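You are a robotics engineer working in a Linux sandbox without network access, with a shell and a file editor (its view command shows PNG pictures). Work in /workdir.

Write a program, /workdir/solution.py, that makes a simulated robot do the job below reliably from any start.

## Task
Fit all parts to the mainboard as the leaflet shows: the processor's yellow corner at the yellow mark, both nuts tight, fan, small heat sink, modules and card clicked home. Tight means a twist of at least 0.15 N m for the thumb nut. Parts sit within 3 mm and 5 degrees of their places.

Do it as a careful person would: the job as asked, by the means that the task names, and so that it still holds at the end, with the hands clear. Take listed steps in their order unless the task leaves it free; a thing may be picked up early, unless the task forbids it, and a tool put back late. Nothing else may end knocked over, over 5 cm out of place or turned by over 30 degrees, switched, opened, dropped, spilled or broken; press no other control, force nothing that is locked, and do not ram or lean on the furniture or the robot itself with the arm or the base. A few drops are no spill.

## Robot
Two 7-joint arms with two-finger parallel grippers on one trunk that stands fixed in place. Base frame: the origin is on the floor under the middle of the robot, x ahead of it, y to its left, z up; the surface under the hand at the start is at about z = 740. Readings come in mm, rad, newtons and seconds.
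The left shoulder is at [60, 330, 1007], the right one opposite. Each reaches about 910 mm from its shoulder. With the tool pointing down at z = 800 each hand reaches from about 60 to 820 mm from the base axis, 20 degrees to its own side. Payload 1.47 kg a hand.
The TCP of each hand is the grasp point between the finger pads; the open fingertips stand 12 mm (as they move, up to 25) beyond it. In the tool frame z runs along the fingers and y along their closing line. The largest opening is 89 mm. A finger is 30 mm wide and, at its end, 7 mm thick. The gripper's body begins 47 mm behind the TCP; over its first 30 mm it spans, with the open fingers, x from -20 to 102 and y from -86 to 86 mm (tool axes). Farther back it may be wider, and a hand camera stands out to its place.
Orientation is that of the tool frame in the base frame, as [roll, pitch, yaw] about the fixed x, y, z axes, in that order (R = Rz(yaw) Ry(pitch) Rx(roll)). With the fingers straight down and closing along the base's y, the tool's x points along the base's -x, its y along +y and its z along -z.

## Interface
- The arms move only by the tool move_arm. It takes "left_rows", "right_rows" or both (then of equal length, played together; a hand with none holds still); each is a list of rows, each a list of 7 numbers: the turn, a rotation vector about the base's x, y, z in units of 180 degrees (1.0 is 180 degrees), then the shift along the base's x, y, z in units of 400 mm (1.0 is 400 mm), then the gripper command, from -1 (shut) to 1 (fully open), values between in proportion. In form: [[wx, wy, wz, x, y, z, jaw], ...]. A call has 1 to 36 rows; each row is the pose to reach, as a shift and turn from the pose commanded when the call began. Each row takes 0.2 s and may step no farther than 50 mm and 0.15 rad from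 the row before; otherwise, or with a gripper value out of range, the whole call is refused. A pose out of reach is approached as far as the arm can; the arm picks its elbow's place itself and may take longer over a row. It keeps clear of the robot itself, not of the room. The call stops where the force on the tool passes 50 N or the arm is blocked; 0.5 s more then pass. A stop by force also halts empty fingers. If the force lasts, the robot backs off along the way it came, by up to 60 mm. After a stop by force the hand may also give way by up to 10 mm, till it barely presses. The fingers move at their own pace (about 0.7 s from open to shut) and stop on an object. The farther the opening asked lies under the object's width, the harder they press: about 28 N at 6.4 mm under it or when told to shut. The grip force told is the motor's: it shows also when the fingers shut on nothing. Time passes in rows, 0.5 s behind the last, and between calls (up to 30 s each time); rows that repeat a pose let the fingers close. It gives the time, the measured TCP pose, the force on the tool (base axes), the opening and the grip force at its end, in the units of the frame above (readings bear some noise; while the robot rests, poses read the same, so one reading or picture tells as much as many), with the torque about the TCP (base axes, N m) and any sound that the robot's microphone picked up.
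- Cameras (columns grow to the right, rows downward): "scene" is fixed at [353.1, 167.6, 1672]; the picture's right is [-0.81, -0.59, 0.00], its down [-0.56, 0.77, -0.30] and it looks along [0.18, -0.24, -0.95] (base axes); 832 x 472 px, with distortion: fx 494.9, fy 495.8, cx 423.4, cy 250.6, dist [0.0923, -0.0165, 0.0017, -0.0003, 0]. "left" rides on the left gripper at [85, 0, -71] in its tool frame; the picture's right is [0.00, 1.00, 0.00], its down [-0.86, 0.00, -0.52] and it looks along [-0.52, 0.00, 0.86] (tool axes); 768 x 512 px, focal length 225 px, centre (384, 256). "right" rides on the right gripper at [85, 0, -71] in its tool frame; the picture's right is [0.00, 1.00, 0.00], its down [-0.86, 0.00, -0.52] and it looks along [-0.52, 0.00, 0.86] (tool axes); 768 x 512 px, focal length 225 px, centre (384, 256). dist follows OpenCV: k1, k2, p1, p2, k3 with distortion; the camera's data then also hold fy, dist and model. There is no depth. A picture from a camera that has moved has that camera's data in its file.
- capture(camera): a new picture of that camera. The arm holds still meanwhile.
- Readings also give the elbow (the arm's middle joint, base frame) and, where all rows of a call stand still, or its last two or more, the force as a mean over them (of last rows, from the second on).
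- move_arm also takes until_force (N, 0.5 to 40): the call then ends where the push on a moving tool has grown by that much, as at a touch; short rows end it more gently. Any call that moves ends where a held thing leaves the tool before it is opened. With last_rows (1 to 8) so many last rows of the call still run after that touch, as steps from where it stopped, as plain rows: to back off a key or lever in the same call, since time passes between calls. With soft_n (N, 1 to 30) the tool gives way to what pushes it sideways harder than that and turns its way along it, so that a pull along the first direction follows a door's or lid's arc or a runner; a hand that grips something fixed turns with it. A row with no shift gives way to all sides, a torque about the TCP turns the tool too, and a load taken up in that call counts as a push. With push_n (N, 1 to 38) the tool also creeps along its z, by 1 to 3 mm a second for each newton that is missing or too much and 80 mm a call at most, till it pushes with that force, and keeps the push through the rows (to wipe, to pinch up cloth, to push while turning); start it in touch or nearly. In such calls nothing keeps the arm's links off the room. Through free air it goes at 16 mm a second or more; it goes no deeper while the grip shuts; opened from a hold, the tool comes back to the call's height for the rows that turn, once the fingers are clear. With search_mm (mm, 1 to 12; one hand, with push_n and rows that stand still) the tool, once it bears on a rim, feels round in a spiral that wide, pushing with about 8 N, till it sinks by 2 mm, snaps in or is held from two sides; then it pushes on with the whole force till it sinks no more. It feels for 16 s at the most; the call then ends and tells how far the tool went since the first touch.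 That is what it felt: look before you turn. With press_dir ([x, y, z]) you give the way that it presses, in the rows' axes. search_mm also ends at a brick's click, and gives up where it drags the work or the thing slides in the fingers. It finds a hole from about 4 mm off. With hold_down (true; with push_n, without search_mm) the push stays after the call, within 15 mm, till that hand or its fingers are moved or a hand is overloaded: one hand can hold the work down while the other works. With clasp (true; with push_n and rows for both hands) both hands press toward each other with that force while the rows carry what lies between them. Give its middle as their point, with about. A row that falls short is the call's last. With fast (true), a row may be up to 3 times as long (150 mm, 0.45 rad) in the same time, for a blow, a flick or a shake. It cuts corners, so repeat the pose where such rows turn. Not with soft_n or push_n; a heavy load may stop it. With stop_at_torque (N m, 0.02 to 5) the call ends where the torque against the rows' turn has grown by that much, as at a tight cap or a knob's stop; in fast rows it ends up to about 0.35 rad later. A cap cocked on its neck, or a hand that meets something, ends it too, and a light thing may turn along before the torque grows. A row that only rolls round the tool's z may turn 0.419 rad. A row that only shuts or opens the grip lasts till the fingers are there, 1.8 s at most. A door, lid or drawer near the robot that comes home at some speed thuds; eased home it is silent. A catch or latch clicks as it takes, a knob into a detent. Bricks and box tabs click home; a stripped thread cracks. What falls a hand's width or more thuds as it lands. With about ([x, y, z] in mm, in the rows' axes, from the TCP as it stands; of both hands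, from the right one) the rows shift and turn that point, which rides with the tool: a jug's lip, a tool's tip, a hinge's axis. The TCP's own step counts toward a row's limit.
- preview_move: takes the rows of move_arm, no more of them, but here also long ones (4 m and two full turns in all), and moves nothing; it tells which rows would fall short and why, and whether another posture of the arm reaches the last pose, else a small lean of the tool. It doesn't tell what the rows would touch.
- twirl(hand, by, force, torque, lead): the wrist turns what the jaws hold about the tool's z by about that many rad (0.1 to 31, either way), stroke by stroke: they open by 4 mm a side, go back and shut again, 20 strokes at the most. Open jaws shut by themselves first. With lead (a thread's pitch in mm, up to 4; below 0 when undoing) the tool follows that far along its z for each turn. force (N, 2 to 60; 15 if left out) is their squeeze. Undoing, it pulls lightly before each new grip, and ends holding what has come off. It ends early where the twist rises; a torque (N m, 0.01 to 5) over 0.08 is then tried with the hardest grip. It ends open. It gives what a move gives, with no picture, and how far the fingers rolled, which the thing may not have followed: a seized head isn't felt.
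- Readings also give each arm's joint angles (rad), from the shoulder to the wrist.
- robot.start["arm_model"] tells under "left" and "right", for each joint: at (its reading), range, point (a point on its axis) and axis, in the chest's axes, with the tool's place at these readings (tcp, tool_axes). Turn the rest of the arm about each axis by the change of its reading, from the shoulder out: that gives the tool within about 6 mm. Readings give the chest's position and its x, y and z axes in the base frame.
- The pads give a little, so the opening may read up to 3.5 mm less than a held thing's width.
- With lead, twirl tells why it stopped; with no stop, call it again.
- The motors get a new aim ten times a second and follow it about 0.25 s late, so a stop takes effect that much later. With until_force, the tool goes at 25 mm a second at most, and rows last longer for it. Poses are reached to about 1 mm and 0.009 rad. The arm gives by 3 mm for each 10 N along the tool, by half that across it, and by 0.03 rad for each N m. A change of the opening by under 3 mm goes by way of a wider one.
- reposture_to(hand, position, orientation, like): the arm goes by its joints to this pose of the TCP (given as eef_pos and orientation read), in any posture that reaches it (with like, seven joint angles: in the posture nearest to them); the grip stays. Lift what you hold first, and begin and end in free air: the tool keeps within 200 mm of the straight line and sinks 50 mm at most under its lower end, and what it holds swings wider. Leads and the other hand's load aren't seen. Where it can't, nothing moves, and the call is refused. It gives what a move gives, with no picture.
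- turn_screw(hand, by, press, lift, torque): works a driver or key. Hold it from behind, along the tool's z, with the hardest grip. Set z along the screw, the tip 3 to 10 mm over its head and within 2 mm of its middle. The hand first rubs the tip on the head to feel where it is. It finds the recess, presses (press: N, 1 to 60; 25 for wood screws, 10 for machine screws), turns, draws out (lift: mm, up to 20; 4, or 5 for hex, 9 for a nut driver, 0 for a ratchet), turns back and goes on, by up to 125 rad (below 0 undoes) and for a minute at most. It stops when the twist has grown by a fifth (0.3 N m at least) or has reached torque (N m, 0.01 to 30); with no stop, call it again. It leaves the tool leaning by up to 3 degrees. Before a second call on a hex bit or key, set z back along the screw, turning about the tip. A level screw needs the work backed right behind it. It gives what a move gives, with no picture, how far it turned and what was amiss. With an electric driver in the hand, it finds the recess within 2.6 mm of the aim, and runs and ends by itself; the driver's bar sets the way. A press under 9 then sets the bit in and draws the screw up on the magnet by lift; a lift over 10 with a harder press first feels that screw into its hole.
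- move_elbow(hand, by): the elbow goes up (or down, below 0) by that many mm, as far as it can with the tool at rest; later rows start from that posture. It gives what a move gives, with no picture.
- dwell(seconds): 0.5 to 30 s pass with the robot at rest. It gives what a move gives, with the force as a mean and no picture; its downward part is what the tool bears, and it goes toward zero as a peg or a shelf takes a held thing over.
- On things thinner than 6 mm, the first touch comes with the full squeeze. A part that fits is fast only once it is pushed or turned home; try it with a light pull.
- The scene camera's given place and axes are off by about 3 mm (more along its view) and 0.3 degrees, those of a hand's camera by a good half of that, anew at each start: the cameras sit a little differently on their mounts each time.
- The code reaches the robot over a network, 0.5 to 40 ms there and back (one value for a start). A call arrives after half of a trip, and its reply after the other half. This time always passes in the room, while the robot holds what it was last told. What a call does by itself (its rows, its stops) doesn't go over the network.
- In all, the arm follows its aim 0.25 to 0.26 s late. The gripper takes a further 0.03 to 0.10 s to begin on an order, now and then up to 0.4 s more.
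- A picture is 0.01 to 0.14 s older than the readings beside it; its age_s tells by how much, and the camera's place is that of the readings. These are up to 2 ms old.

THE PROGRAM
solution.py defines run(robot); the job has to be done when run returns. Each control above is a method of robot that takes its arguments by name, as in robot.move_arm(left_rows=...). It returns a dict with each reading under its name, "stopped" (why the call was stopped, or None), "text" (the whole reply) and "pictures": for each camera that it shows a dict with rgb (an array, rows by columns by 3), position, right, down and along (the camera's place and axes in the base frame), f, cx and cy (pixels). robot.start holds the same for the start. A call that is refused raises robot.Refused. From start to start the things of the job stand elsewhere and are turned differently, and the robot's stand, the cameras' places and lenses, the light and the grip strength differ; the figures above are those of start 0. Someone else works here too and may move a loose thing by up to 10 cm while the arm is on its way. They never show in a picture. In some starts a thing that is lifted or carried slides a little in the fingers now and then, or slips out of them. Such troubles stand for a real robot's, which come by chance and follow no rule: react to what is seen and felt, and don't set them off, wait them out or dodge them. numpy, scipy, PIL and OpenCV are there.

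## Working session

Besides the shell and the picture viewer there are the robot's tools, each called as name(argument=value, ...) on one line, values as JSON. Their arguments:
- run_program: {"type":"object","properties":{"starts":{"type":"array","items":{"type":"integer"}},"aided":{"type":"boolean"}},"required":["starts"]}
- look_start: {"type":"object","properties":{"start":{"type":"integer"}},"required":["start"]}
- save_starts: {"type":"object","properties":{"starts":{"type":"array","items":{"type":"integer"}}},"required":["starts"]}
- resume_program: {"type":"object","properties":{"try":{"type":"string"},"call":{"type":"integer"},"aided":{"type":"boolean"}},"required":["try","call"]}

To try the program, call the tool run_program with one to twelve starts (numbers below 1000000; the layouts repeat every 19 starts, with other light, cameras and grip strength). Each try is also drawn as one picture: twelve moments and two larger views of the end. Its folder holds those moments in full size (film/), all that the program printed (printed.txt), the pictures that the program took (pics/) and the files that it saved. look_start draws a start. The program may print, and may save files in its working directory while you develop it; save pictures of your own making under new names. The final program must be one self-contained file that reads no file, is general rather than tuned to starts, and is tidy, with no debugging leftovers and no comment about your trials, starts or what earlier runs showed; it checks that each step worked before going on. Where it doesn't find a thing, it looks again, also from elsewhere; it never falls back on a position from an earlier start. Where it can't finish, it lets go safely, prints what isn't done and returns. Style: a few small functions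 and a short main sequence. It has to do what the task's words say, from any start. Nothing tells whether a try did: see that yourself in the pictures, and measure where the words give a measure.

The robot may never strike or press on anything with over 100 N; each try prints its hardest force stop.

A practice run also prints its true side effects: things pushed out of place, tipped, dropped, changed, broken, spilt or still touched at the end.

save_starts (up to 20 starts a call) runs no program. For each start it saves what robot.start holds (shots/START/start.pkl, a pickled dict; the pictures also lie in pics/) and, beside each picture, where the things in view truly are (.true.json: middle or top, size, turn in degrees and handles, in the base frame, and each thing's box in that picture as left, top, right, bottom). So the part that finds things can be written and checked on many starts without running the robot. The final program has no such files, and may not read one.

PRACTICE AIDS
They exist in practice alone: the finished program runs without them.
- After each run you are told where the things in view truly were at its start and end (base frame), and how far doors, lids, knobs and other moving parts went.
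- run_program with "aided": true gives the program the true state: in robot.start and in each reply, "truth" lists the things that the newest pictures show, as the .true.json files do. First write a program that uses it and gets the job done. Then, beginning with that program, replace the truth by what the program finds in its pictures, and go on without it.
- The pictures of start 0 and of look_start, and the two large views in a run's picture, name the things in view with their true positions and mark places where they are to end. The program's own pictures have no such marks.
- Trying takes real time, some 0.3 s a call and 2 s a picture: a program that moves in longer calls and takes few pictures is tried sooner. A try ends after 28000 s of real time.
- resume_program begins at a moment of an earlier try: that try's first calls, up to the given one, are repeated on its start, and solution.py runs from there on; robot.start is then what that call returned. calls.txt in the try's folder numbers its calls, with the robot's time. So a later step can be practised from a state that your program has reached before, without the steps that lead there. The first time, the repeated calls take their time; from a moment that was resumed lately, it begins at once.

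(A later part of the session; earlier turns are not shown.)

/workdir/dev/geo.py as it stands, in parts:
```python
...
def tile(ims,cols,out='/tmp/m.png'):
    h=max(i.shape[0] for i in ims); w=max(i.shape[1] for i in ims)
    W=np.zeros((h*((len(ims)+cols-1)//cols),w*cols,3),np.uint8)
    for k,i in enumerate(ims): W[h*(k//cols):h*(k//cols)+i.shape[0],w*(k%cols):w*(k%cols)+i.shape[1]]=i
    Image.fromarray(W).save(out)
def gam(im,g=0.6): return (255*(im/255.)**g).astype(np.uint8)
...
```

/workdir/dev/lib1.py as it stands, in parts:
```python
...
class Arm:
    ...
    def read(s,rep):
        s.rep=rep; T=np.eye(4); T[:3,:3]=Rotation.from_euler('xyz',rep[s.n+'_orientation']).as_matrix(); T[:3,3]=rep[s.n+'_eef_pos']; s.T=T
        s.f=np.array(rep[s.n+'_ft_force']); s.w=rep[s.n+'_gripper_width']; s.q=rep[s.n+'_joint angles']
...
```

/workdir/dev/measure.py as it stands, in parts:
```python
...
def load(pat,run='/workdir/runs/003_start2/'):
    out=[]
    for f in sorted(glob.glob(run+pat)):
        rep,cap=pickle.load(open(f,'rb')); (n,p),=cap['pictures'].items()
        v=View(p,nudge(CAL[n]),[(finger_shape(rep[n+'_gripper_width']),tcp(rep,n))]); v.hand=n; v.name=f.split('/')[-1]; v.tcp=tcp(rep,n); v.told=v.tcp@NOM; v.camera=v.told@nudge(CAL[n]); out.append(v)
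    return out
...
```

```bash
cd /workdir; grep -v -E " (servo|over|go|lift|back|open) " runs/006_start2/printed.txt | sed -e "s/; the commanded pose now lies.*//" -e "s/('mainboard[^)]*), //" -e "s/('processor',[^)]*), //" | cut -c1-230 | head -150
```

```text
137.7 r grip at [577.2 -76.5 824.6]  f [ 0.  -1.   0.7] tq [-0.01, 0.01, 0.05] w 20.8 g 28.1 q7 -2.3 
140.8 r stroke at [577.6 -76.9 823.9]  f [-2.1 -1.8 -0.4] tq [0.01, 0.04, -0.01] w 20.8 g 27.7 q7 2.477 
141.9 r still at [577.6 -76.9 823.9]  f [-2.  -2.1  0.9] tq [-0.02, 0.05, -0.01] w 20.8 g 28.1 q7 2.477 
   truth a0 [('large heat sink', [583.0, -27.0, 782.0], -95.0, 0), ('thumb nut', [578.0, -77.0, 793.0], -34.0, 0)]
147.0 r grip at [578.3 -77.1 824.2]  f [ 0.5 -0.1 -0.1] tq [-0.02, 0.02, 0.0] w 20.7 g 27.9 q7 -2.314 
150.9 r stroke at [578.  -76.4 823.5]  f [ 0.   0.5 -2.2] tq [0.02, -0.05, -0.02] w 20.7 g 27.6 q7 2.461 
152.0 r still at [578.  -76.4 823.5]  f [ 0.7  1.2 -2.7] tq [-0.01, 0.0, -0.01] w 20.7 g 28.3 q7 2.461 
   truth a1 [('large heat sink', [583.0, -27.0, 782.0], -95.0, 0), ('thumb nut', [578.0, -77.0, 793.0], 28.0, 0)]
157.7 r grip at [577.6 -77.  824.2]  f [0.2 0.1 0.5] tq [0.01, 0.02, 0.05] w 21.0 g 27.7 q7 -2.286 
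161.5 r stroke at [577.6 -77.1 823.4]  f [-0.7  0.7 -0.9] tq [0.0, -0.01, -0.08] w 21.0 g 28.1 q7 2.463 
162.6 r still at [577.6 -77.1 823.4]  f [-0.4  0.1 -0.2] tq [-0.02, -0.02, -0.01] w 21.0 g 28.3 q7 2.463 
   truth a2 [('large heat sink', [583.0, -27.0, 782.0], -95.0, 0), ('thumb nut', [578.0, -77.0, 792.0], 89.0, 0)]
167.1 r dz at [577.3 -77.5 867.5]  f [0.  0.2 0.7] tq [-0.02, 0.03, -0.02] w 32.2 g 0.0 q7 0.405 
175.5 r down at [ 410.9 -219.6  793.4] err [-0.01  0.76 -1.52] [ 0.09 -0.   -0.11] f [ 0.2 -0.6  0.6] tq [0.02, -0.01, 0.02] w 33.8 g 0.0 q7 0.379 
178.3 r grip at [ 411.1 -220.   795. ]  f [ 0.2 -0.5 -0.1] tq [0.01, 0.01, 0.01] w 21.8 g 28.1 q7 0.394 
   truth nut2_grip [('thumb nut', [411.0, -220.0, 765.0], -95.0, 0), ('parts holder', [465.0, -195.0, 751.0], -95.0, 0)]
   truth nut2_held [('thumb nut', [410.0, -220.0, 834.0], -95.0, 0), ('parts holder', [465.0, -195.0, 751.0], -95.0, 0)]
191.5 r touch at [587.1  22.9 824.6]  f [ 0.  -0.1 -1.1] tq [0.03, 0.02, -0.02] w 21.8 g 27.7 q7 0.503 ["stopped in row 13 (right hand): the force on the tool changed by as much as was asked
191.5 r rel at [587.1  22.9 824.6] err [-0.32 -0.23  2.68] [-0.09 -0.29 -0.04] f [ 0.  -0.1 -1.1] tq [0.03, 0.02, -0.02] w 21.8 g 27.7 q7 0.503 ["stopped in row 13 (right hand): the force on the tool changed by as much as was aske
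   truth nut2_touch [('large heat sink', [583.0, -27.0, 782.0], -95.0, 0), ('thumb nut', [587.0, 23.0, 794.0], -95.0, 0)]
195.4 r grip at [587.2  23.1 824.9]  f [ 0.3 -0.6  0.6] tq [-0.06, 0.01, 0.03] w 21.9 g 28.0 q7 -2.293 
198.6 r stroke at [587.4  22.7 824.1]  f [ 0.5 -0.8  0.1] tq [-0.01, 0.0, 0.0] w 21.9 g 27.9 q7 2.485 
199.7 r still at [587.4  22.7 824.1]  f [ 0.5 -0.7 -0.2] tq [-0.02, 0.01, 0.0] w 21.9 g 27.6 q7 2.485 
   truth b0 [('large heat sink', [583.0, -27.0, 782.0], -95.0, 0), ('thumb nut', [587.0, 23.0, 793.0], -32.0, 0)]
204.8 r grip at [586.9  23.  824.4]  f [ 2.1  1.7 -0.3] tq [0.01, 0.0, -0.01] w 21.3 g 27.3 q7 -2.323 
208.7 r stroke at [587.3  22.5 824. ]  f [ 1.4  0.3 -3.2] tq [-0.02, -0.09, -0.02] w 21.3 g 27.4 q7 2.459 
209.8 r still at [587.3  22.5 824. ]  f [ 0.1  0.5 -3.3] tq [-0.02, -0.06, 0.0] w 21.3 g 28.0 q7 2.459 
   truth b1 [('large heat sink', [583.0, -27.0, 782.0], -95.0, 0), ('thumb nut', [587.0, 23.0, 793.0], 32.0, 0)]
215.8 r grip at [586.5  22.8 824.6]  f [0.2 2.2 0.3] tq [0.02, -0.03, -0.03] w 20.9 g 28.0 q7 -2.32 
218.9 r stroke at [586.8  21.9 824.2]  f [-1.8 -2.5 -0.1] tq [-0.01, 0.01, 0.0] w 20.9 g 27.1 q7 2.482 
220.0 r still at [586.8  21.9 824.2]  f [-1.4 -2.  -0.1] tq [-0.02, 0.02, 0.03] w 20.9 g 28.1 q7 2.48 
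   truth b2 [('large heat sink', [583.0, -27.0, 782.0], -95.0, 0), ('thumb nut', [587.0, 23.0, 792.0], 96.0, 0)]
225.1 r grip at [587.7  22.7 824.5]  f [-0.4  0.2 -0.1] tq [-0.03, 0.05, 0.05] w 21.0 g 28.2 q7 -2.33 
228.2 r stroke at [587.6  22.8 823.9]  f [ 4.5 -0.7  0.1] tq [0.09, -0.13, 0.01] w 21.0 g 28.1 q7 2.471 
229.3 r still at [587.6  22.9 823.9]  f [ 3.  -0.1 -0.2] tq [0.07, -0.09, 0.05] w 21.0 g 27.9 q7 2.471 
   truth b3 [('large heat sink', [583.0, -27.0, 782.0], -95.0, 0), ('thumb nut', [587.0, 23.0, 791.0], 158.0, 0)]
234.6 r grip at [587.3  22.8 824.7]  f [-0.1 -0.6 -0.3] tq [-0.06, 0.04, -0.02] w 20.8 g 27.9 q7 -2.325 
238.5 r stroke at [587.3  22.8 824.1]  f [ 1.6  0.1 -2.5] tq [0.01, -0.04, -0.01] w 20.8 g 28.1 q7 2.463 
239.6 r still at [587.3  22.8 824.1]  f [ 1.3  0.4 -2.4] tq [0.03, -0.01, -0.03] w 20.8 g 28.5 q7 2.461 
   truth b4 [('large heat sink', [583.0, -27.0, 782.0], -95.0, 0), ('thumb nut', [587.0, 23.0, 791.0], -141.0, 0)]
245.5 r grip at [587.1  23.  825.1]  f [0.4 0.  0.2] tq [0.06, -0.04, -0.04] w 21.0 g 27.9 q7 -2.302 
248.6 r stroke at [587.3  22.5 824.4]  f [2.5 1.6 0.3] tq [0.2, 0.05, 0.03] w 21.0 g 28.5 q7 2.478 
249.7 r still at [587.3  22.5 824.4]  f [ 3.   1.6 -0.6] tq [0.19, -0.01, 0.01] w 21.0 g 27.4 q7 2.478 
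   truth b5 [('large heat sink', [583.0, -27.0, 782.0], -95.0, 0), ('thumb nut', [587.0, 23.0, 790.0], -79.0, 0)]
254.6 r grip at [587.1  23.  824. ]  f [ 0.7  0.7 -0.3] tq [0.01, 0.01, 0.0] w 21.5 g 28.2 q7 -2.321 
257.7 r stroke at [587.2  22.6 823.6]  f [-1.7 -1.9 -0.4] tq [0.14, 0.13, 0.0] w 21.5 g 28.0 q7 2.47 
258.8 r still at [587.2  22.7 823.6]  f [-2.7 -2.6  0.1] tq [0.11, 0.14, -0.01] w 21.5 g 28.0 q7 2.47 
   truth b6 [('large heat sink', [583.0, -27.0, 783.0], -95.0, 0), ('thumb nut', [587.0, 23.0, 789.0], -19.0, 0)]
262.7 r dz at [587.3  22.7 870.3]  f [-0.6 -0.1 -0.4] tq [-0.02, -0.01, -0.01] w 31.9 g 0.0 q7 0.335 
274.1 r grip at [579.2 -77.1 822.3]  f [-1.3 -0.9 -0.4] tq [-0.05, 0.02, 0.03] w 21.0 g 28.2 q7 -2.314 
277.2 r stroke at [579.  -75.7 821.6]  f [0.9 2.3 0.7] tq [0.2, 0.15, 0.01] w 21.0 g 28.2 q7 2.452 
278.3 r still at [579.  -75.8 821.7]  f [0.5 2.6 0.3] tq [0.13, 0.04, 0.0] w 21.0 g 28.0 q7 2.45 
   truth c0 [('large heat sink', [583.0, -27.0, 783.0], -95.0, 0), ('thumb nut', [578.0, -77.0, 791.0], 150.0, 0)]
283.2 r grip at [578.4 -77.2 822.4]  f [ 0.   0.9 -0.2] tq [0.0, 0.01, 0.03] w 21.2 g 27.9 q7 -2.302 
286.3 r stroke at [578.5 -76.1 821.7]  f [1.6 2.5 0.2] tq [0.17, 0.08, 0.01] w 21.2 g 28.0 q7 2.463 
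287.4 r still at [578.5 -76.1 821.7]  f [0.3 2.7 0.6] tq [0.2, 0.0, 0.05] w 21.2 g 28.0 q7 2.463 
   truth c1 [('large heat sink', [583.0, -27.0, 783.0], -95.0, 0), ('thumb nut', [578.0, -77.0, 791.0], -149.0, 0)]
292.4 r grip at [578.2 -76.8 822.4]  f [ 0.7 -0.2  0.4] tq [0.0, 0.06, 0.02] w 21.2 g 28.1 q7 -2.293 
295.5 r stroke at [578.1 -76.3 821.9]  f [-2.   0.2  0.7] tq [0.16, 0.1, -0.04] w 21.2 g 28.2 q7 2.459 
296.6 r still at [578.2 -76.2 821.9]  f [-1.8  1.7 -0.2] tq [0.16, 0.1, 0.01] w 21.2 g 27.9 q7 2.457 
   truth c2 [('large heat sink', [583.0, -27.0, 783.0], -95.0, 0), ('thumb nut', [578.0, -77.0, 790.0], -88.0, 0)]
301.9 r grip at [578.3 -77.1 822. ]  f [ 0.7 -0.7 -0.2] tq [-0.06, 0.0, 0.03] w 21.2 g 27.9 q7 -2.281 
305.8 r stroke at [578.2 -76.4 821.5]  f [-0.2  0.   0.3] tq [0.15, 0.08, -0.02] w 21.2 g 28.5 q7 2.464 
306.9 r still at [578.2 -76.4 821.5]  f [0.1 0.2 0.5] tq [0.13, 0.09, -0.03] w 21.2 g 28.1 q7 2.464 
   truth c3 [('large heat sink', [583.0, -27.0, 782.0], -96.0, 0), ('thumb nut', [578.0, -77.0, 789.0], -28.0, 0)]
312.6 r grip at [578.6 -77.1 822.3]  f [-1.1 -1.3  0.3] tq [-0.03, -0.01, 0.0] w 21.3 g 28.2 q7 -2.286 
314.9 r stroke at [577.3 -76.8 822. ]  f [ 1.  -0.1  1.2] tq [-0.04, 0.02, -0.07] w 21.3 g 27.9 q7 0.358 ['stopped in row 8 (right hand): the torque grew by the amount asked; the commanded pose is now the measured one']
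316.0 r still at [577.3 -76.7 822. ]  f [ 2.  -0.2 -0.1] tq [-0.03, 0.01, -0.06] w 21.3 g 27.5 q7 0.356 
   truth c4 [('large heat sink', [583.0, -27.0, 782.0], -95.0, 0), ('thumb nut', [578.0, -77.0, 789.0], 164.0, 0)]
316.7 r stroke at [577.4 -76.7 822. ]  f [ 0.5  0.  -0.3] tq [-0.07, -0.02, 0.14] w 21.3 g 27.8 q7 0.4 
317.8 r still at [577.3 -76.7 822. ]  f [-0.3 -0.5 -0.6] tq [0.0, -0.03, 0.05] w 21.3 g 27.6 q7 0.401 
318.5 r stroke at [577.3 -76.7 822. ]  f [3.4 1.9 0.1] tq [-0.03, -0.01, 0.15] w 21.3 g 27.5 q7 0.459 
319.6 r still at [577.3 -76.7 822. ]  f [2.4 1.6 0. ] tq [-0.01, -0.06, 0.1] w 21.3 g 28.6 q7 0.463 
320.3 r stroke at [577.3 -76.7 822. ]  f [ 0.8  0.2 -0.4] tq [0.08, -0.05, 0.18] w 21.3 g 27.9 q7 0.515 
321.4 r still at [577.3 -76.7 822. ]  f [-0.1  0.1 -0.4] tq [0.03, -0.04, 0.06] w 21.3 g 27.9 q7 0.517 
322.1 r stroke at [577.3 -76.6 822. ]  f [-0.6 -0.6  0.6] tq [0.07, -0.05, 0.18] w 21.3 g 27.9 q7 0.567 
323.2 r still at [577.3 -76.7 822. ]  f [-0.5 -0.2 -0.4] tq [-0.01, -0.05, 0.08] w 21.3 g 28.1 q7 0.569 
   truth c4t [('large heat sink', [583.0, -27.0, 782.0], -95.0, 0), ('thumb nut', [578.0, -77.0, 789.0], 151.0, 0)]
325.9 r dz at [578.1 -76.9 866.7]  f [-0.1  0.   0.4] tq [0.0, 0.0, -0.01] w 32.2 g 0.0 q7 0.375 
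337.5 r grip at [587.7  22.7 821.5]  f [-1.8 -0.5  0.1] tq [-0.01, 0.02, 0.02] w 21.5 g 27.5 q7 -2.288 
338.6 r stroke at [587.4  22.6 821.4]  f [-0.9 -1.2  0. ] tq [-0.11, 0.03, 0.02] w 21.5 g 28.3 q7 -1.831 ['stopped in row 2 (right hand): the torque grew by the amount asked; the commanded pose is now the measured one']
339.7 r still at [587.4  22.6 821.4]  f [ 0.1  0.2 -0.9] tq [0.0, -0.01, 0.06] w 21.5 g 27.9 q7 -1.833 
   truth d0 [('large heat sink', [583.0, -27.0, 782.0], -95.0, 0), ('thumb nut', [587.0, 23.0, 789.0], -50.0, 0)]
340.4 r stroke at [587.4  22.5 821.4]  f [ 0.2 -0.8 -0.7] tq [-0.02, -0.01, 0.09] w 21.5 g 27.9 q7 -1.78 
341.6 r still at [587.4  22.5 821.4]  f [-0.5 -0.5  0. ] tq [0.04, 0.01, 0.06] w 21.5 g 27.9 q7 -1.78 
342.3 r stroke at [587.4  22.5 821.4]  f [ 0.3 -1.1  0.1] tq [0.0, 0.0, 0.1] w 21.5 g 28.3 q7 -1.721 
343.4 r still at [587.4  22.5 821.4]  f [-0.8  0.   0.8] tq [0.02, -0.02, 0.04] w 21.5 g 27.6 q7 -1.721 
344.1 r stroke at [587.4  22.5 821.4]  f [-0.6  0.1 -0.2] tq [0.05, 0.01, 0.16] w 21.5 g 27.8 q7 -1.67 
345.2 r still at [587.4  22.5 821.4]  f [-0.3 -0.8  0.4] tq [0.02, 0.03, 0.09] w 21.5 g 27.7 q7 -1.669 
345.9 r stroke at [587.4  22.5 821.4]  f [-0.6 -0.4  0.2] tq [-0.03, 0.0, 0.14] w 21.5 g 28.1 q7 -1.618 
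347.0 r still at [587.4  22.5 821.4]  f [-0.6  0.   0.1] tq [0.04, -0.01, 0.07] w 21.5 g 28.0 q7 -1.616 
   truth d0t [('large heat sink', [583.0, -27.0, 782.0], -95.0, 0), ('thumb nut', [587.0, 23.0, 789.0], -63.0, 0)]
350.9 r dz at [588.   21.7 865.9]  f [ 0.6  0.  -0.1] tq [0.01, 0.0, 0.01] w 31.9 g 0.2 q7 0.356 
363.9 l down at [718.5 125.  765.5] err [ 1.24 -0.12 -0.09] [ 0.09 -0.11  0.02] f [-0.2 -0.5  0.8] tq [0.02, 0.0, -0.01] w 64.1 g 0.1 q7 -1.424 
367.1 l grip at [717.2 125.2 765.6]  f [ 0.1 -0.6  0.1] tq [-0.01, -0.03, 0.0] w 49.9 g 27.4 q7 -1.428 
   truth fan_grip [('processor fan', [717.0, 125.0, 747.0], -82.0, 0)]
   truth fan_held [('processor fan', [716.0, 126.0, 818.0], -82.0, 0)]
   truth fan_over [('large heat sink', [583.0, -27.0, 782.0], -95.0, 0), ('thumb nut', [587.0, 23.0, 789.0], -63.0, 0), ('thumb nut', [578.0, -77.0, 789.0], 151.0, 0), ('processor fan', [583.0, -26.0, 809.0], -95.0, 0)]
380.5 l touch at [583.3 -26.9 818.2]  f [-1.  -1.2  0.9] tq [-0.05, -0.01, -0.01] w 49.9 g 28.2 q7 -1.422 ["stopped in row 9 (left hand): the force on the tool changed by as much as was asked
380.5 l rel at [583.3 -26.9 818.2] err [ 0.51 -0.24  0.81] [-0.03 -0.    0.09] f [-1.  -1.2  0.9] tq [-0.05, -0.01, -0.01] w 49.9 g 28.2 q7 -1.422 ["stopped in row 9 (left hand): the force on the tool changed by as much as was ask
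   truth fan_touch [('large heat sink', [583.0, -27.0, 782.0], -95.0, 0), ('thumb nut', [587.0, 23.0, 789.0], -63.0, 0), ('thumb nut', [578.0, -77.0, 789.0], 151.0, 0), ('processor fan', [583.0, -27.0, 800.0], -95.0, 0)]
381.8 l push10 at [583.5 -27.2 817.4]  f [-2.3 -0.9  9.1] tq [0.06, 0.28, 0.02] w 49.9 g 28.0 q7 -1.422 ['heard: snap']
     keys {'stopped': None, 'heard': 'snap'} rel [ 0.48 -0.75 -0.01 -0.21  0.11  0.09]
383.1 l push20 at [583.6 -27.2 817.4]  f [-9.2  2.5 20.6] tq [0.16, 0.41, 0.04] w 49.9 g 28.0 q7 -1.422 
     keys {'stopped': None} rel [ 0.47 -0.85 -0.01 -0.21  0.11  0.09]
384.4 l push30 at [583.6 -27.2 817.3]  f [-14.1   5.1  30.5] tq [0.21, 0.49, 0.05] w 49.9 g 27.9 q7 -1.424 
     keys {'stopped': None} rel [ 0.47 -0.85  0.09 -0.21  0.23  0.09]
385.7 l push38 at [583.7 -27.8 814.1]  f [-17.3   5.7  35.9] tq [0.23, 0.61, 0.03] w 49.9 g 28.2 q7 -1.422 
     keys {'stopped': None} rel [ 1.06 -1.01  3.29 -0.21  0.23  0.2 ]
386.9 l still at [583.8 -27.8 814.1]  f [-17.5   5.8  36.6] tq [0.25, 0.63, 0.01] w 49.9 g 28.3 q7 -1.422 
   truth fan_home [('large heat sink', [583.0, -27.0, 782.0], -95.0, 0), ('thumb nut', [587.0, 23.0, 789.0], -63.0, 0), ('thumb nut', [578.0, -77.0, 789.0], 151.0, 0), ('processor fan', [583.0, -27.0, 799.0], -95.0, 0)]
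390.1 l dz at [582.3 -26.5 841.7]  f [ 0.1 -0.4 -0.5] tq [0.0, 0.01, 0.04] w 57.9 g 0.1 q7 -1.396 
   truth fan_left [('large heat sink', [583.0, -27.0, 782.0], -95.0, 0), ('thumb nut', [587.0, 23.0, 789.0], -63.0, 0), ('thumb nut', [578.0, -77.0, 789.0], 151.0, 0), ('processor fan', [584.0, -27.0, 799.0], -95.0, 0)]
399.6 l down at [634.7 175.5 769.8] err [-2.46  0.02 -1.02] [0.03 0.11 0.02] f [-1.3 -0.4  0. ] tq [-0.01, -0.02, 0.0] w 40.0 g 0.0 q7 -0.545 
402.3 l grip at [637.9 175.4 770.8]  f [-0.2  0.2 -1.1] tq [-0.01, 0.02, -0.03] w 26.1 g 27.8 q7 -0.536 
   truth small_grip [('small heat sink', [637.0, 176.0, 749.0], 163.0, 0)]
   truth small_held [('small heat sink', [637.0, 174.0, 819.0], 163.0, 0)]
   truth small_over [('thumb nut', [587.0, 23.0, 789.0], -63.0, 0), ('small heat sink', [555.0, 42.0, 777.0], 175.0, 1)]
415.4 l touch at [556.5  41.8 787.6]  f [ 3.7 -1.7 -1.7] tq [-0.05, 0.21, 0.05] w 26.1 g 27.7 q7 -0.096 ['heard: snap', "stopped in row 10 (left hand): the force on the tool changed by as much as was asked
415.4 l rel at [556.5  41.8 787.6] err [ 0.46 -0.31 -0.72] [-0.09 -0.29 -0.33] f [ 3.7 -1.7 -1.7] tq [-0.05, 0.21, 0.05] w 26.1 g 27.7 q7 -0.096 ['heard: snap', "stopped in row 10 (left hand): the force on the tool changed by as m
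   truth small_touch [('thumb nut', [587.0, 23.0, 789.0], -63.0, 0), ('small heat sink', [556.0, 42.0, 766.0], 175.0, 1)]
416.7 l push10 at [556.5  41.8 787.6]  f [-1.3  0.5 11.5] tq [0.07, 0.29, -0.04] w 26.1 g 27.7 q7 -0.096 
     keys {'stopped': None} rel [ 0.48  0.27  0.72 -0.09 -0.17 -0.21]
418.0 l push20 at [556.5  41.8 787.5]  f [-7.1  1.1 21. ] tq [0.09, 0.29, -0.01] w 26.1 g 28.5 q7 -0.098 
     keys {'stopped': None} rel [ 0.48  0.27  0.82 -0.09 -0.11 -0.21]
419.3 l push30 at [556.8  41.7 787.1]  f [-12.5   3.6  29.1] tq [0.17, 0.34, 0.02] w 26.1 g 27.4 q7 -0.096 
     keys {'stopped': None} rel [ 0.79  0.34  1.22 -0.09  0.11 -0.21]
420.6 l push38 at [556.8  41.7 787. ]  f [-17.4   4.7  39.5] tq [0.28, 0.45, 0.04] w 26.1 g 27.7 q7 -0.094 
     keys {'stopped': None} rel [ 0.79  0.34  1.32 -0.09  0.11 -0.33]
421.7 l still at [556.9  41.6 787. ]  f [-17.    4.7  39.5] tq [0.25, 0.44, 0.0] w 26.1 g 27.9 q7 -0.096 
   truth small_home [('thumb nut', [587.0, 23.0, 789.0], -63.0, 0), ('small heat sink', [556.0, 42.0, 766.0], 175.0, 0)]
425.0 l dz at [556.1  42.3 816.3]  f [0.3 0.2 0.1] tq [0.0, 0.03, 0.02] w 33.8 g 0.1 q7 -0.066 
   truth small_left [('thumb nut', [587.0, 23.0, 789.0], -63.0, 0), ('small heat sink', [556.0, 42.0, 766.0], 175.0, 0)]
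437.9 r down at [ 519.3 -199.   795.4] err [0.21 0.56 0.72] [-0.09  0.17  0.28] f [-0.3  0.8  0.1] tq [0.0, 0.03, 0.02] w 20.7 g 0.0 q7 -1.344 
440.9 r grip at [ 519.3 -198.9  794.3]  f [ 0.2  0.7 -0.6] tq [0.03, -0.02, 0.02] w 6.9 g 27.9 q7 -1.34 
   truth flash_grip [('clock cell', [475.0, -170.0, 758.0], -95.0, 0), ('flash module', [519.0, -200.0, 767.0], -95.0, 1), ('parts holder', [465.0, -195.0, 751.0], -95.0, 0)]
   truth flash_held [('clock cell', [475.0, -170.0, 758.0], -95.0, 1), ('flash module', [519.0, -201.0, 837.0], -95.0, 1), ('parts holder', [464.0, -195.0, 751.0], -95.0, 0)]
   truth flash_over [('thumb nut', [578.0, -77.0, 789.0], 151.0, 0), ('flash module', [617.0, -98.0, 787.0], -95.0, 0)]
453.0 r touch at [616.2 -98.2 811.5]  f [-0.3 -0.3 -0.3] tq [0.0, -0.02, -0.01] w 6.9 g 27.6 q7 -1.236 ["stopped in row 6 (right hand): the force on the tool changed by as much as was asked
453.0 r rel at [616.2 -98.2 811.5] err [-0.13 -0.13  8.32] [ 0.09 -0.   -0.11] f [-0.3 -0.3 -0.3] tq [0.0, -0.02, -0.01] w 6.9 g 27.6 q7 -1.236 ["stopped in row 6 (right hand): the force on the tool changed by as much as was asked
   truth flash_touch [('thumb nut', [578.0, -77.0, 789.0], 151.0, 0), ('flash module', [616.0, -99.0, 782.0], -95.0, 0)]
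454.4 r push10 at [616.4 -97.9 809.6]  f [-4.  -1.5  8.7] tq [-0.05, 0.24, 0.03] w 6.9 g 27.7 q7 -1.237 
     keys {'stopped': None} rel [ 0.17  0.06 -6.42  0.21 -0.   -0.11]
455.6 r push20 at [617.  -97.9 804.8]  f [-10.1  -3.5  20.5] tq [-0.17, 0.44, -0.02] w 7.3 g 28.1 q7 -1.237 ['heard: snap']
     keys {'stopped': None, 'heard': 'snap'} rel [ 0.23  0.65 -1.62  0.32 -0.   -0.11]
457.0 r push30 at [617.7 -97.9 804.8]  f [-13.1  -5.7  30.1] tq [-0.25, 0.58, 0.0] w 7.3 g 27.8 q7 -1.237 
     keys {'stopped': None} rel [ 0.29  1.35 -1.62  0.32 -0.   -0.11]
458.3 r push38 at [618.4 -97.8 804.4]  f [-16.4  -6.1  38.2] tq [-0.24, 0.73, 0.01] w 7.6 g 28.5 q7 -1.239 
     keys {'stopped': None} rel [ 0.46  2.04 -1.22  0.32  0.11 -0.11]
459.4 r still at [618.5 -97.8 804.4]  f [-15.8  -6.9  37.1] tq [-0.21, 0.7, -0.01] w 7.6 g 27.5 q7 -1.239 
```

View /workdir/runs/006_start2/film.png

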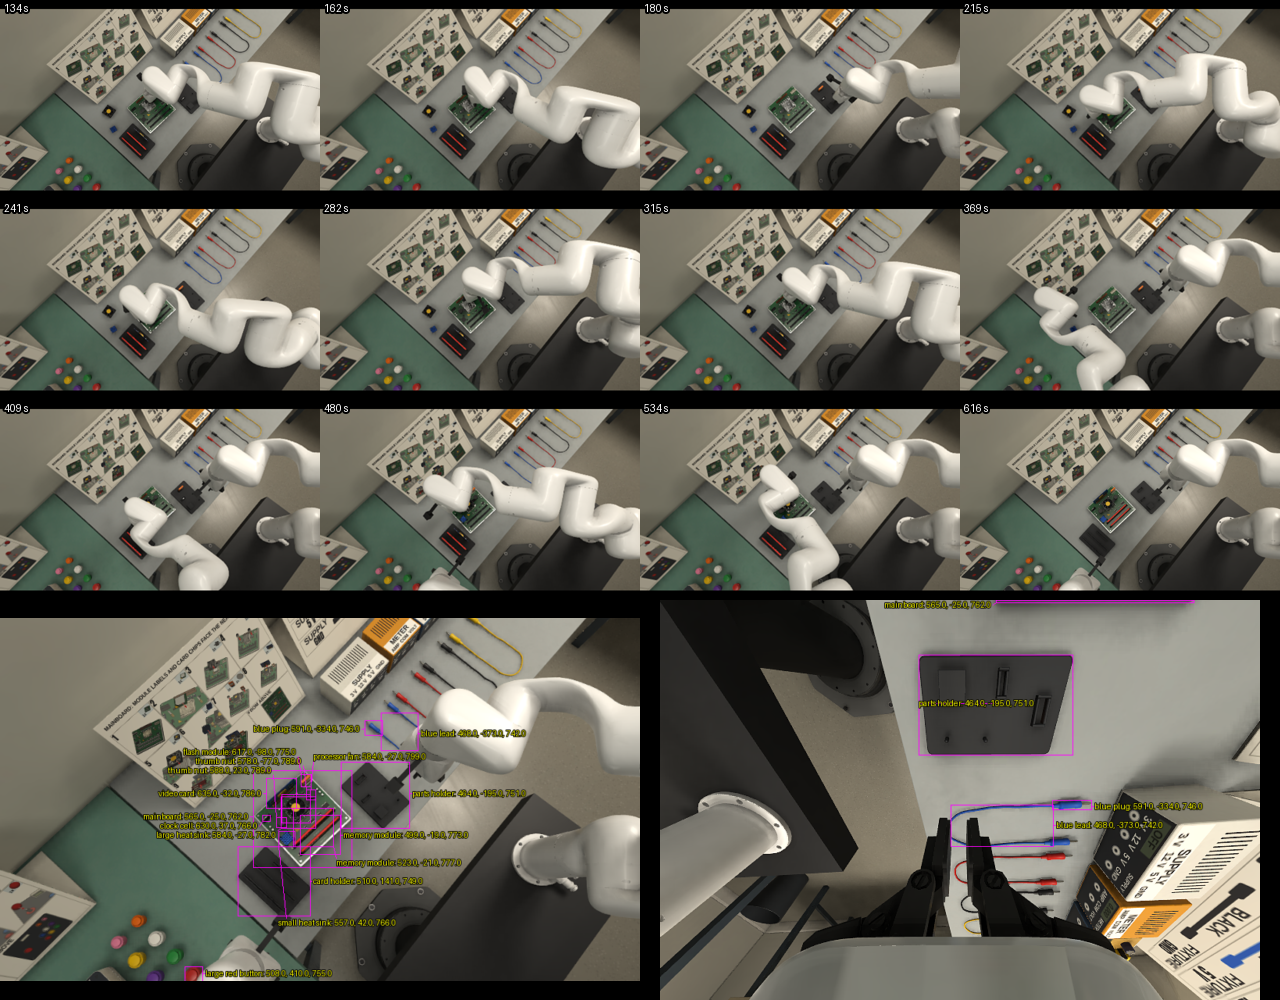

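```bash
cd /workdir; grep -v -E " (servo|over|go|lift|back|open) " runs/006_start2/printed.txt | sed -e "s/; the commanded pose now lies.*//" -e "s/('mainboard[^)]*), //" -e "s/('processor',[^)]*), //" -e "s/('thumb[^)]*), //g" | cut -c1-230 | sed -n 151,260p
```

```text
   truth flash_home [('flash module', [617.0, -98.0, 775.0], -95.0, 4)]
462.6 r dz at [616.5 -98.9 831.2]  f [ 0.   0.2 -0.4] tq [0.01, -0.01, 0.03] w 15.3 g 0.1 q7 -1.222 
   truth flash_left [('flash module', [617.0, -98.0, 775.0], -95.0, 2)]
471.0 r down at [ 475.3 -170.1  783.5] err [-0.19 -0.39 -0.44] [-0.09 -0.17 -0.12] f [-1.2 -0.6 -0.1] tq [0.02, -0.01, 0.02] w 15.3 g 0.1 q7 -1.234 
473.7 r grip at [ 475.1 -169.8  784.4]  f [-0.3  0.3  0.1] tq [-0.01, 0.04, 0.03] w 3.2 g 25.5 q7 -1.239 
   truth cell_grip [('clock cell', [475.0, -170.0, 758.0], -95.0, 2), ('parts holder', [464.0, -195.0, 751.0], -95.0, 0)]
   truth cell_held [('clock cell', [476.0, -171.0, 827.0], -95.0, 1), ('parts holder', [464.0, -195.0, 751.0], -95.0, 0)]
   truth cell_over [('clock cell', [629.0, 37.0, 779.0], -95.0, 0), ('thumb nut', [587.0, 23.0, 789.0], -63.0, 0)]
488.4 r touch at [628.4  37.8 793. ]  f [ 1.1  0.2 -0.5] tq [0.0, -0.03, 0.0] w 3.2 g 25.4 q7 -1.0 ["stopped in row 12 (right hand): the force on the tool changed by as much as was asked
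488.4 r rel at [628.4  37.8 793. ] err [-0.51  0.45  0.06] [-0.09 -0.17 -0.11] f [ 1.1  0.2 -0.5] tq [0.0, -0.03, 0.0] w 3.2 g 25.4 q7 -1.0 ["stopped in row 12 (right hand): the force on the tool changed by as much as was asked
   truth cell_touch [('clock cell', [629.0, 38.0, 766.0], -95.0, 0), ('thumb nut', [587.0, 23.0, 789.0], -63.0, 0)]
489.7 r push10 at [628.8  37.8 792.9]  f [-4.4 -2.7 10.5] tq [-0.06, 0.12, -0.03] w 3.2 g 24.8 q7 -1.002 
     keys {'stopped': None} rel [ 0.44 -0.16  0.04 -0.15 -0.11 -0.11]
491.0 r push20 at [629.5  37.8 792.5]  f [-10.2  -6.8  21.1] tq [-0.2, 0.24, 0.03] w 3.2 g 25.3 q7 -0.998 
     keys {'stopped': None} rel [ 0.5   0.54  0.44 -0.32 -0.11 -0.05]
492.3 r push30 at [629.3  38.3 791.2]  f [-12.3  -7.3  28.3] tq [-0.19, 0.3, -0.06] w 3.2 g 24.9 q7 -1.0 
     keys {'stopped': None} rel [ 0.98  0.3   1.74 -0.32  0.   -0.05]
493.6 r push38 at [629.4  38.4 791.1]  f [-18.2 -11.2  39.4] tq [-0.32, 0.48, -0.07] w 3.2 g 25.1 q7 -0.998 
     keys {'stopped': None} rel [ 1.09  0.39  1.84 -0.32  0.   -0.05]
494.7 r still at [629.4  38.4 791.1]  f [-16.1 -10.7  39.1] tq [-0.32, 0.5, -0.03] w 3.2 g 25.2 q7 -0.998 
   truth cell_home [('clock cell', [630.0, 38.0, 766.0], -95.0, 1), ('thumb nut', [588.0, 23.0, 789.0], -63.0, 0)]
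498.0 r dz at [628.6  37.3 814.4]  f [ 0.1  0.7 -0.1] tq [-0.01, 0.0, 0.0] w 10.5 g 0.0 q7 -0.99 
   truth cell_left [('clock cell', [629.0, 38.0, 766.0], -95.0, 0), ('thumb nut', [588.0, 23.0, 789.0], -63.0, 0)]
511.9 l down at [509.4 103.5 817.9] err [-0.05 -0.16 -0.43] [-0.08  0.17 -0.05] f [-0.9  1.   0.4] tq [-0.03, -0.01, 0.02] w 16.1 g 0.2 q7 -0.058 
514.6 l grip at [509.3 103.8 818.3]  f [-0.7  0.2 -0.6] tq [-0.01, 0.01, 0.0] w 1.5 g 24.0 q7 -0.059 
   truth card_grip [('video card', [509.0, 103.0, 777.0], 0.0, 2), ('memory module', [510.0, 141.0, 764.0], 0.0, 2), ('card holder', [510.0, 141.0, 749.0], -90.0, 0)]
   truth card_held [('video card', [510.0, 103.0, 848.0], 0.0, 2), ('memory module', [510.0, 141.0, 764.0], 0.0, 2), ('card holder', [510.0, 141.0, 749.0], -90.0, 0)]
   truth card_over [('large heat sink', [584.0, -27.0, 782.0], -95.0, 0), ('processor fan', [584.0, -27.0, 799.0], -95.0, 0), ('video card', [634.0, -32.0, 799.0], -95.0, 0)]
528.5 l touch at [636.6 -32.  834.1]  f [-0.3  0.7 -0.6] tq [0.05, -0.01, 0.0] w 1.5 g 23.6 q7 -1.361 ["stopped in row 7 (left hand): the force on the tool changed by as much as was asked
528.5 l rel at [636.6 -32.  834.1] err [ 0.04 -0.35  7.23] [ 0.09 -0.11 -0.08] f [-0.3  0.7 -0.6] tq [0.05, -0.01, 0.0] w 1.5 g 23.6 q7 -1.361 ["stopped in row 7 (left hand): the force on the tool changed by as much as was asked
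   truth card_touch [('large heat sink', [584.0, -27.0, 782.0], -95.0, 0), ('processor fan', [584.0, -27.0, 799.0], -95.0, 0), ('video card', [634.0, -32.0, 793.0], -95.0, 0)]
529.8 l push10 at [638.  -31.8 832.6]  f [-0.4  0.9  7.9] tq [0.04, 0.13, -0.03] w 1.5 g 23.8 q7 -1.363 
     keys {'stopped': None} rel [ 0.01 -1.45 -5.73 -0.09  0.11 -0.08]
531.1 l push20 at [638.3 -31.9 827.3]  f [-2.6  2.  15.3] tq [0.15, 0.21, 0.01] w 2.1 g 24.6 q7 -1.365 ['heard: snap']
     keys {'stopped': None, 'heard': 'snap'} rel [ 0.08 -1.75 -0.43  0.09  0.11 -0.03]
532.5 l push30 at [641.4 -32.2 826.8]  f [-2.7  2.8 27.4] tq [0.27, 0.33, -0.02] w 3.0 g 24.4 q7 -1.365 
     keys {'stopped': None} rel [ 0.1  -4.87  0.07  0.72  0.11 -0.03]
533.8 l push38 at [644.5 -32.3 826. ]  f [-1.6  4.8 35.4] tq [0.24, 0.3, 0.0] w 3.6 g 25.0 q7 -1.365 
     keys {'stopped': None} rel [-0.09 -7.96  0.87  1.18  0.23 -0.03]
534.9 l still at [644.5 -32.3 826. ]  f [-1.   3.  35.5] tq [0.26, 0.31, -0.03] w 3.6 g 25.1 q7 -1.365 
   truth card_home [('video card', [639.0, -32.0, 786.0], -95.0, 10)]
538.9 l dz at [636.4 -30.9 845.1]  f [0.1 1.1 0. ] tq [0.0, 0.03, 0.01] w 10.0 g 0.1 q7 -1.349 
   truth card_left [('large heat sink', [584.0, -27.0, 782.0], -95.0, 0), ('processor fan', [584.0, -27.0, 799.0], -95.0, 0), ('video card', [636.0, -32.0, 786.0], -95.0, 3)]
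549.8 l down at [509.3 140.3 788.5] err [-0.36  0.51 -0.1 ] [-0.08  0.01  0.24] f [ 0.  -0.4 -0.5] tq [0.01, 0.0, -0.01] w 20.0 g 0.0 q7 -0.136 
552.8 l grip at [510.3 139.5 788.6]  f [-0.6  0.5 -0.3] tq [0.03, 0.04, 0.07] w 6.3 g 27.0 q7 -0.133 
   truth mem0_grip [('memory module', [510.0, 175.0, 764.0], 0.0, 2), ('memory module', [510.0, 140.0, 764.0], -1.0, 2), ('card holder', [510.0, 141.0, 749.0], -90.0, 0)]
   truth mem0_held [('memory module', [510.0, 175.0, 764.0], 0.0, 2), ('memory module', [510.0, 139.0, 834.0], -1.0, 2), ('card holder', [510.0, 141.0, 749.0], -90.0, 0)]
   truth mem0_over [('memory module', [522.0, -21.0, 792.0], -96.0, 0)]
567.0 l touch at [523.  -21.6 807.8]  f [-0.2 -1.1 -0.6] tq [-0.01, -0.03, 0.02] w 6.3 g 27.7 q7 -1.372 ["stopped in row 9 (left hand): the force on the tool changed by as much as was asked
567.0 l rel at [523.  -21.6 807.8] err [ 0.95 -0.59 10.67] [0.21 0.17 0.2 ] f [-0.2 -1.1 -0.6] tq [-0.01, -0.03, 0.02] w 6.3 g 27.7 q7 -1.372 ["stopped in row 9 (left hand): the force on the tool changed by as much as was asked
   truth mem0_touch [('memory module', [523.0, -21.0, 783.0], -95.0, 0)]
568.4 l push10 at [522.8 -21.5 803.3]  f [-0.9  2.1  7.4] tq [0.03, 0.02, -0.02] w 6.3 g 27.3 q7 -1.375 
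     keys {'stopped': None} rel [ 0.42 -0.79 -6.17  0.32  0.29  0.2 ]
569.7 l push20 at [523.5 -21.6 802.1]  f [-6.3  4.4 20.1] tq [0.19, 0.25, 0.07] w 6.3 g 27.4 q7 -1.372 
     keys {'stopped': None} rel [ 0.45 -1.49 -4.97  0.09  0.17 -0.03]
571.0 l push30 at [524.1 -21.9 801.4]  f [-11.8   8.1  30.3] tq [0.16, 0.48, 0.08] w 7.1 g 27.8 q7 -1.375 
     keys {'stopped': None} rel [ 0.7  -2.12 -4.27 -0.09  0.46 -0.03]
572.3 l push38 at [523.2 -23.1 794.2]  f [-11.9   6.7  30.5] tq [0.15, 0.4, 0.13] w 6.0 g 28.4 q7 -1.379 
     keys {'stopped': None} rel [ 1.97 -1.33  2.93  0.09  0.57 -0.03]
573.4 l still at [523.2 -23.2 794.1]  f [-11.1   5.9  30.9] tq [0.13, 0.41, 0.06] w 6.0 g 27.2 q7 -1.379 
   truth mem0_home [('memory module', [523.0, -21.0, 777.0], -95.0, 1)]
576.7 l dz at [522.5 -21.5 826. ]  f [-0.2  0.5 -0.7] tq [-0.01, 0.0, 0.02] w 14.0 g 0.1 q7 -1.339 
   truth mem0_left [('memory module', [523.0, -21.0, 777.0], -95.0, 0)]
586.5 l down at [509.  175.9 788.5] err [-0.88  1.31 -0.1 ] [-0.08 -0.01 -0.16] f [-0.3  0.8  0.8] tq [-0.02, 0.04, 0.02] w 20.0 g 0.0 q7 -0.18 
589.2 l grip at [510.1 174.4 788.7]  f [-0.2  0.7 -0.7] tq [0.01, 0.03, -0.01] w 6.4 g 27.7 q7 -0.178 
   truth mem1_grip [('memory module', [510.0, 175.0, 764.0], 0.0, 2), ('card holder', [510.0, 141.0, 749.0], -90.0, 0)]
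   truth mem1_held [('memory module', [509.0, 175.0, 833.0], 0.0, 2), ('card holder', [510.0, 141.0, 749.0], -90.0, 0)]
   truth mem1_over [('memory module', [498.0, -19.0, 793.0], -96.0, 0), ('memory module', [523.0, -21.0, 777.0], -95.0, 0)]
603.5 l touch at [497.7 -19.3 807.6]  f [ 0.3  0.4 -0.6] tq [-0.01, -0.02, 0.02] w 6.4 g 27.3 q7 -1.335 ["stopped in row 9 (left hand): the force on the tool changed by as much as was asked
603.5 l rel at [497.7 -19.3 807.6] err [-0.46 -0.51 10.47] [-0.32  0.23  0.26] f [ 0.3  0.4 -0.6] tq [-0.01, -0.02, 0.02] w 6.4 g 27.3 q7 -1.335 ["stopped in row 9 (left hand): the force on the tool changed by as much as was asked
   truth mem1_touch [('memory module', [498.0, -19.0, 783.0], -96.0, 0), ('memory module', [523.0, -21.0, 777.0], -95.0, 0)]
604.8 l push10 at [498.3 -19.4 803.2]  f [-0.6  2.7  7.3] tq [0.08, 0.03, 0.02] w 6.4 g 27.3 q7 -1.339 
     keys {'stopped': None} rel [ 0.59 -0.2  -6.07 -0.21  0.23  0.26]
606.1 l push20 at [499.  -19.6 797.6]  f [-2.2  4.  11.8] tq [0.14, 0.09, 0.05] w 6.4 g 27.8 q7 -1.337 ['heard: snap']
     keys {'stopped': None, 'heard': 'snap'} rel [ 0.73 -0.91 -0.47  0.02  0.11  0.03]
607.4 l push30 at [499.4 -19.7 797.2]  f [-10.1   8.9  29.4] tq [0.21, 0.34, 0.0] w 6.4 g 27.1 q7 -1.34 
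     keys {'stopped': None} rel [ 0.79 -1.32 -0.07 -0.21  0.29 -0.03]
608.7 l push38 at [498.7 -21.4 789.6]  f [-9.5  5.9 30.4] tq [0.16, 0.28, 0.08] w 6.4 g 26.7 q7 -1.346 
     keys {'stopped': None} rel [ 2.55 -0.78  7.53 -0.09  0.52  0.09]
609.8 l still at [498.7 -21.4 789.6]  f [-10.4   6.8  29.7] tq [0.14, 0.32, 0.09] w 6.4 g 27.4 q7 -1.346 
   truth mem1_home [('memory module', [499.0, -19.0, 773.0], -95.0, 0), ('memory module', [523.0, -21.0, 777.0], -95.0, 0)]
613.1 l dz at [496.3 -18.9 821.7]  f [ 0.1 -0.8  0.3] tq [0.01, 0.0, 0.0] w 14.1 g 0.1 q7 -1.3 
   truth mem1_left [('memory module', [499.0, -19.0, 773.0], -95.0, 0), ('memory module', [523.0, -21.0, 777.0], -95.0, 0)]
```

```bash
cd /workdir; cat > /tmp/v1.py <<'EOF'
exec(open('/workdir/dev/measure.py').read())
R='/workdir/runs/006_start2/'
ims=[]
for n in ['mem0_over','mem0_home','mem0_left','mem1_left']:
    v=load(n+'.pkl',R)[0]
    im=gam(np.clip(v.image,0,255).astype(np.uint8),0.7)
    ims.append(cv2.resize(im[0:400,150:620],None,fx=1.6,fy=1.6,interpolation=cv2.INTER_CUBIC))
tile(ims,2)
EOF
python3 /tmp/v1.py
```

```text
(no output)
```

View /tmp/m.png

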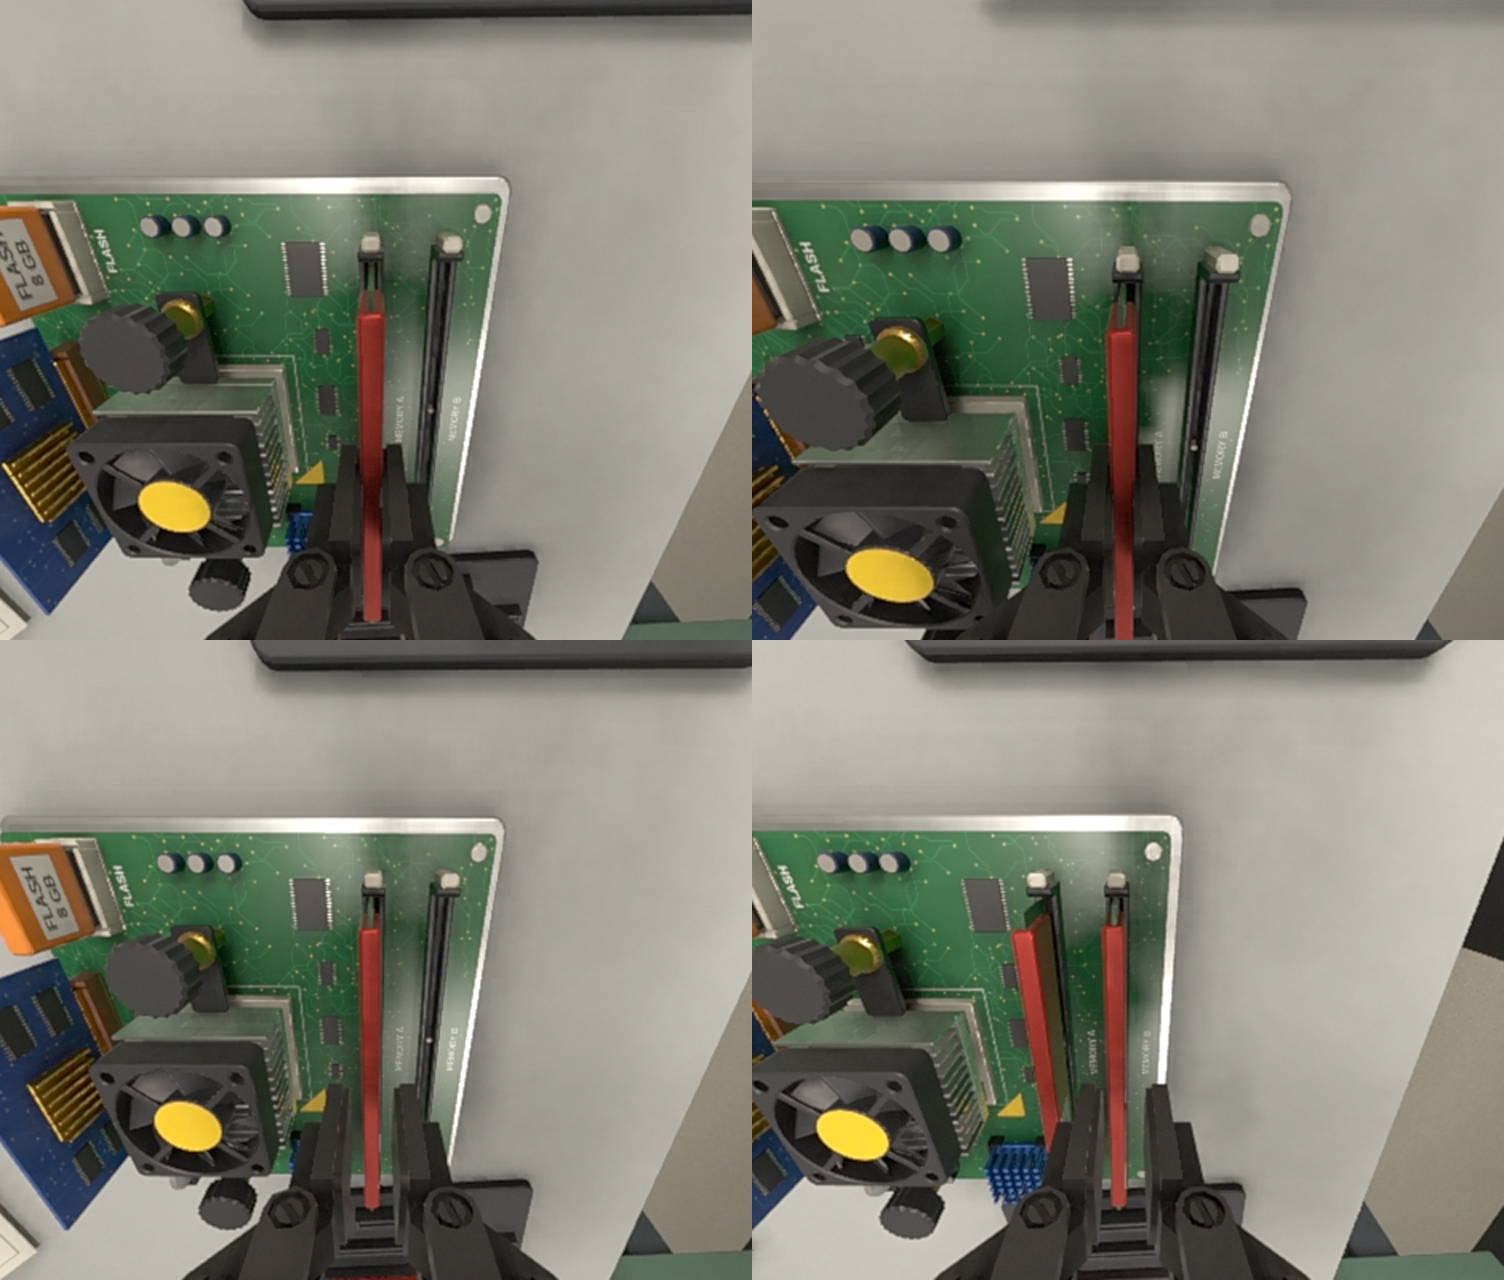

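```bash
cd /workdir; cat > /tmp/v1.py <<'EOF'
exec(open('/workdir/dev/measure.py').read())
R='/workdir/runs/006_start2/'
ims=[]
for n in ['mem1_left','mem1_over','mem0_grip','card_held']:
    v=load(n+'.pkl',R)[0]
    im=gam(np.clip(v.image,0,255).astype(np.uint8),0.7)
    ims.append(cv2.resize(im[120:380,260:510],None,fx=3,fy=3,interpolation=cv2.INTER_CUBIC))
tile(ims,2)
EOF
python3 /tmp/v1.py
```

```text
(no output)
```

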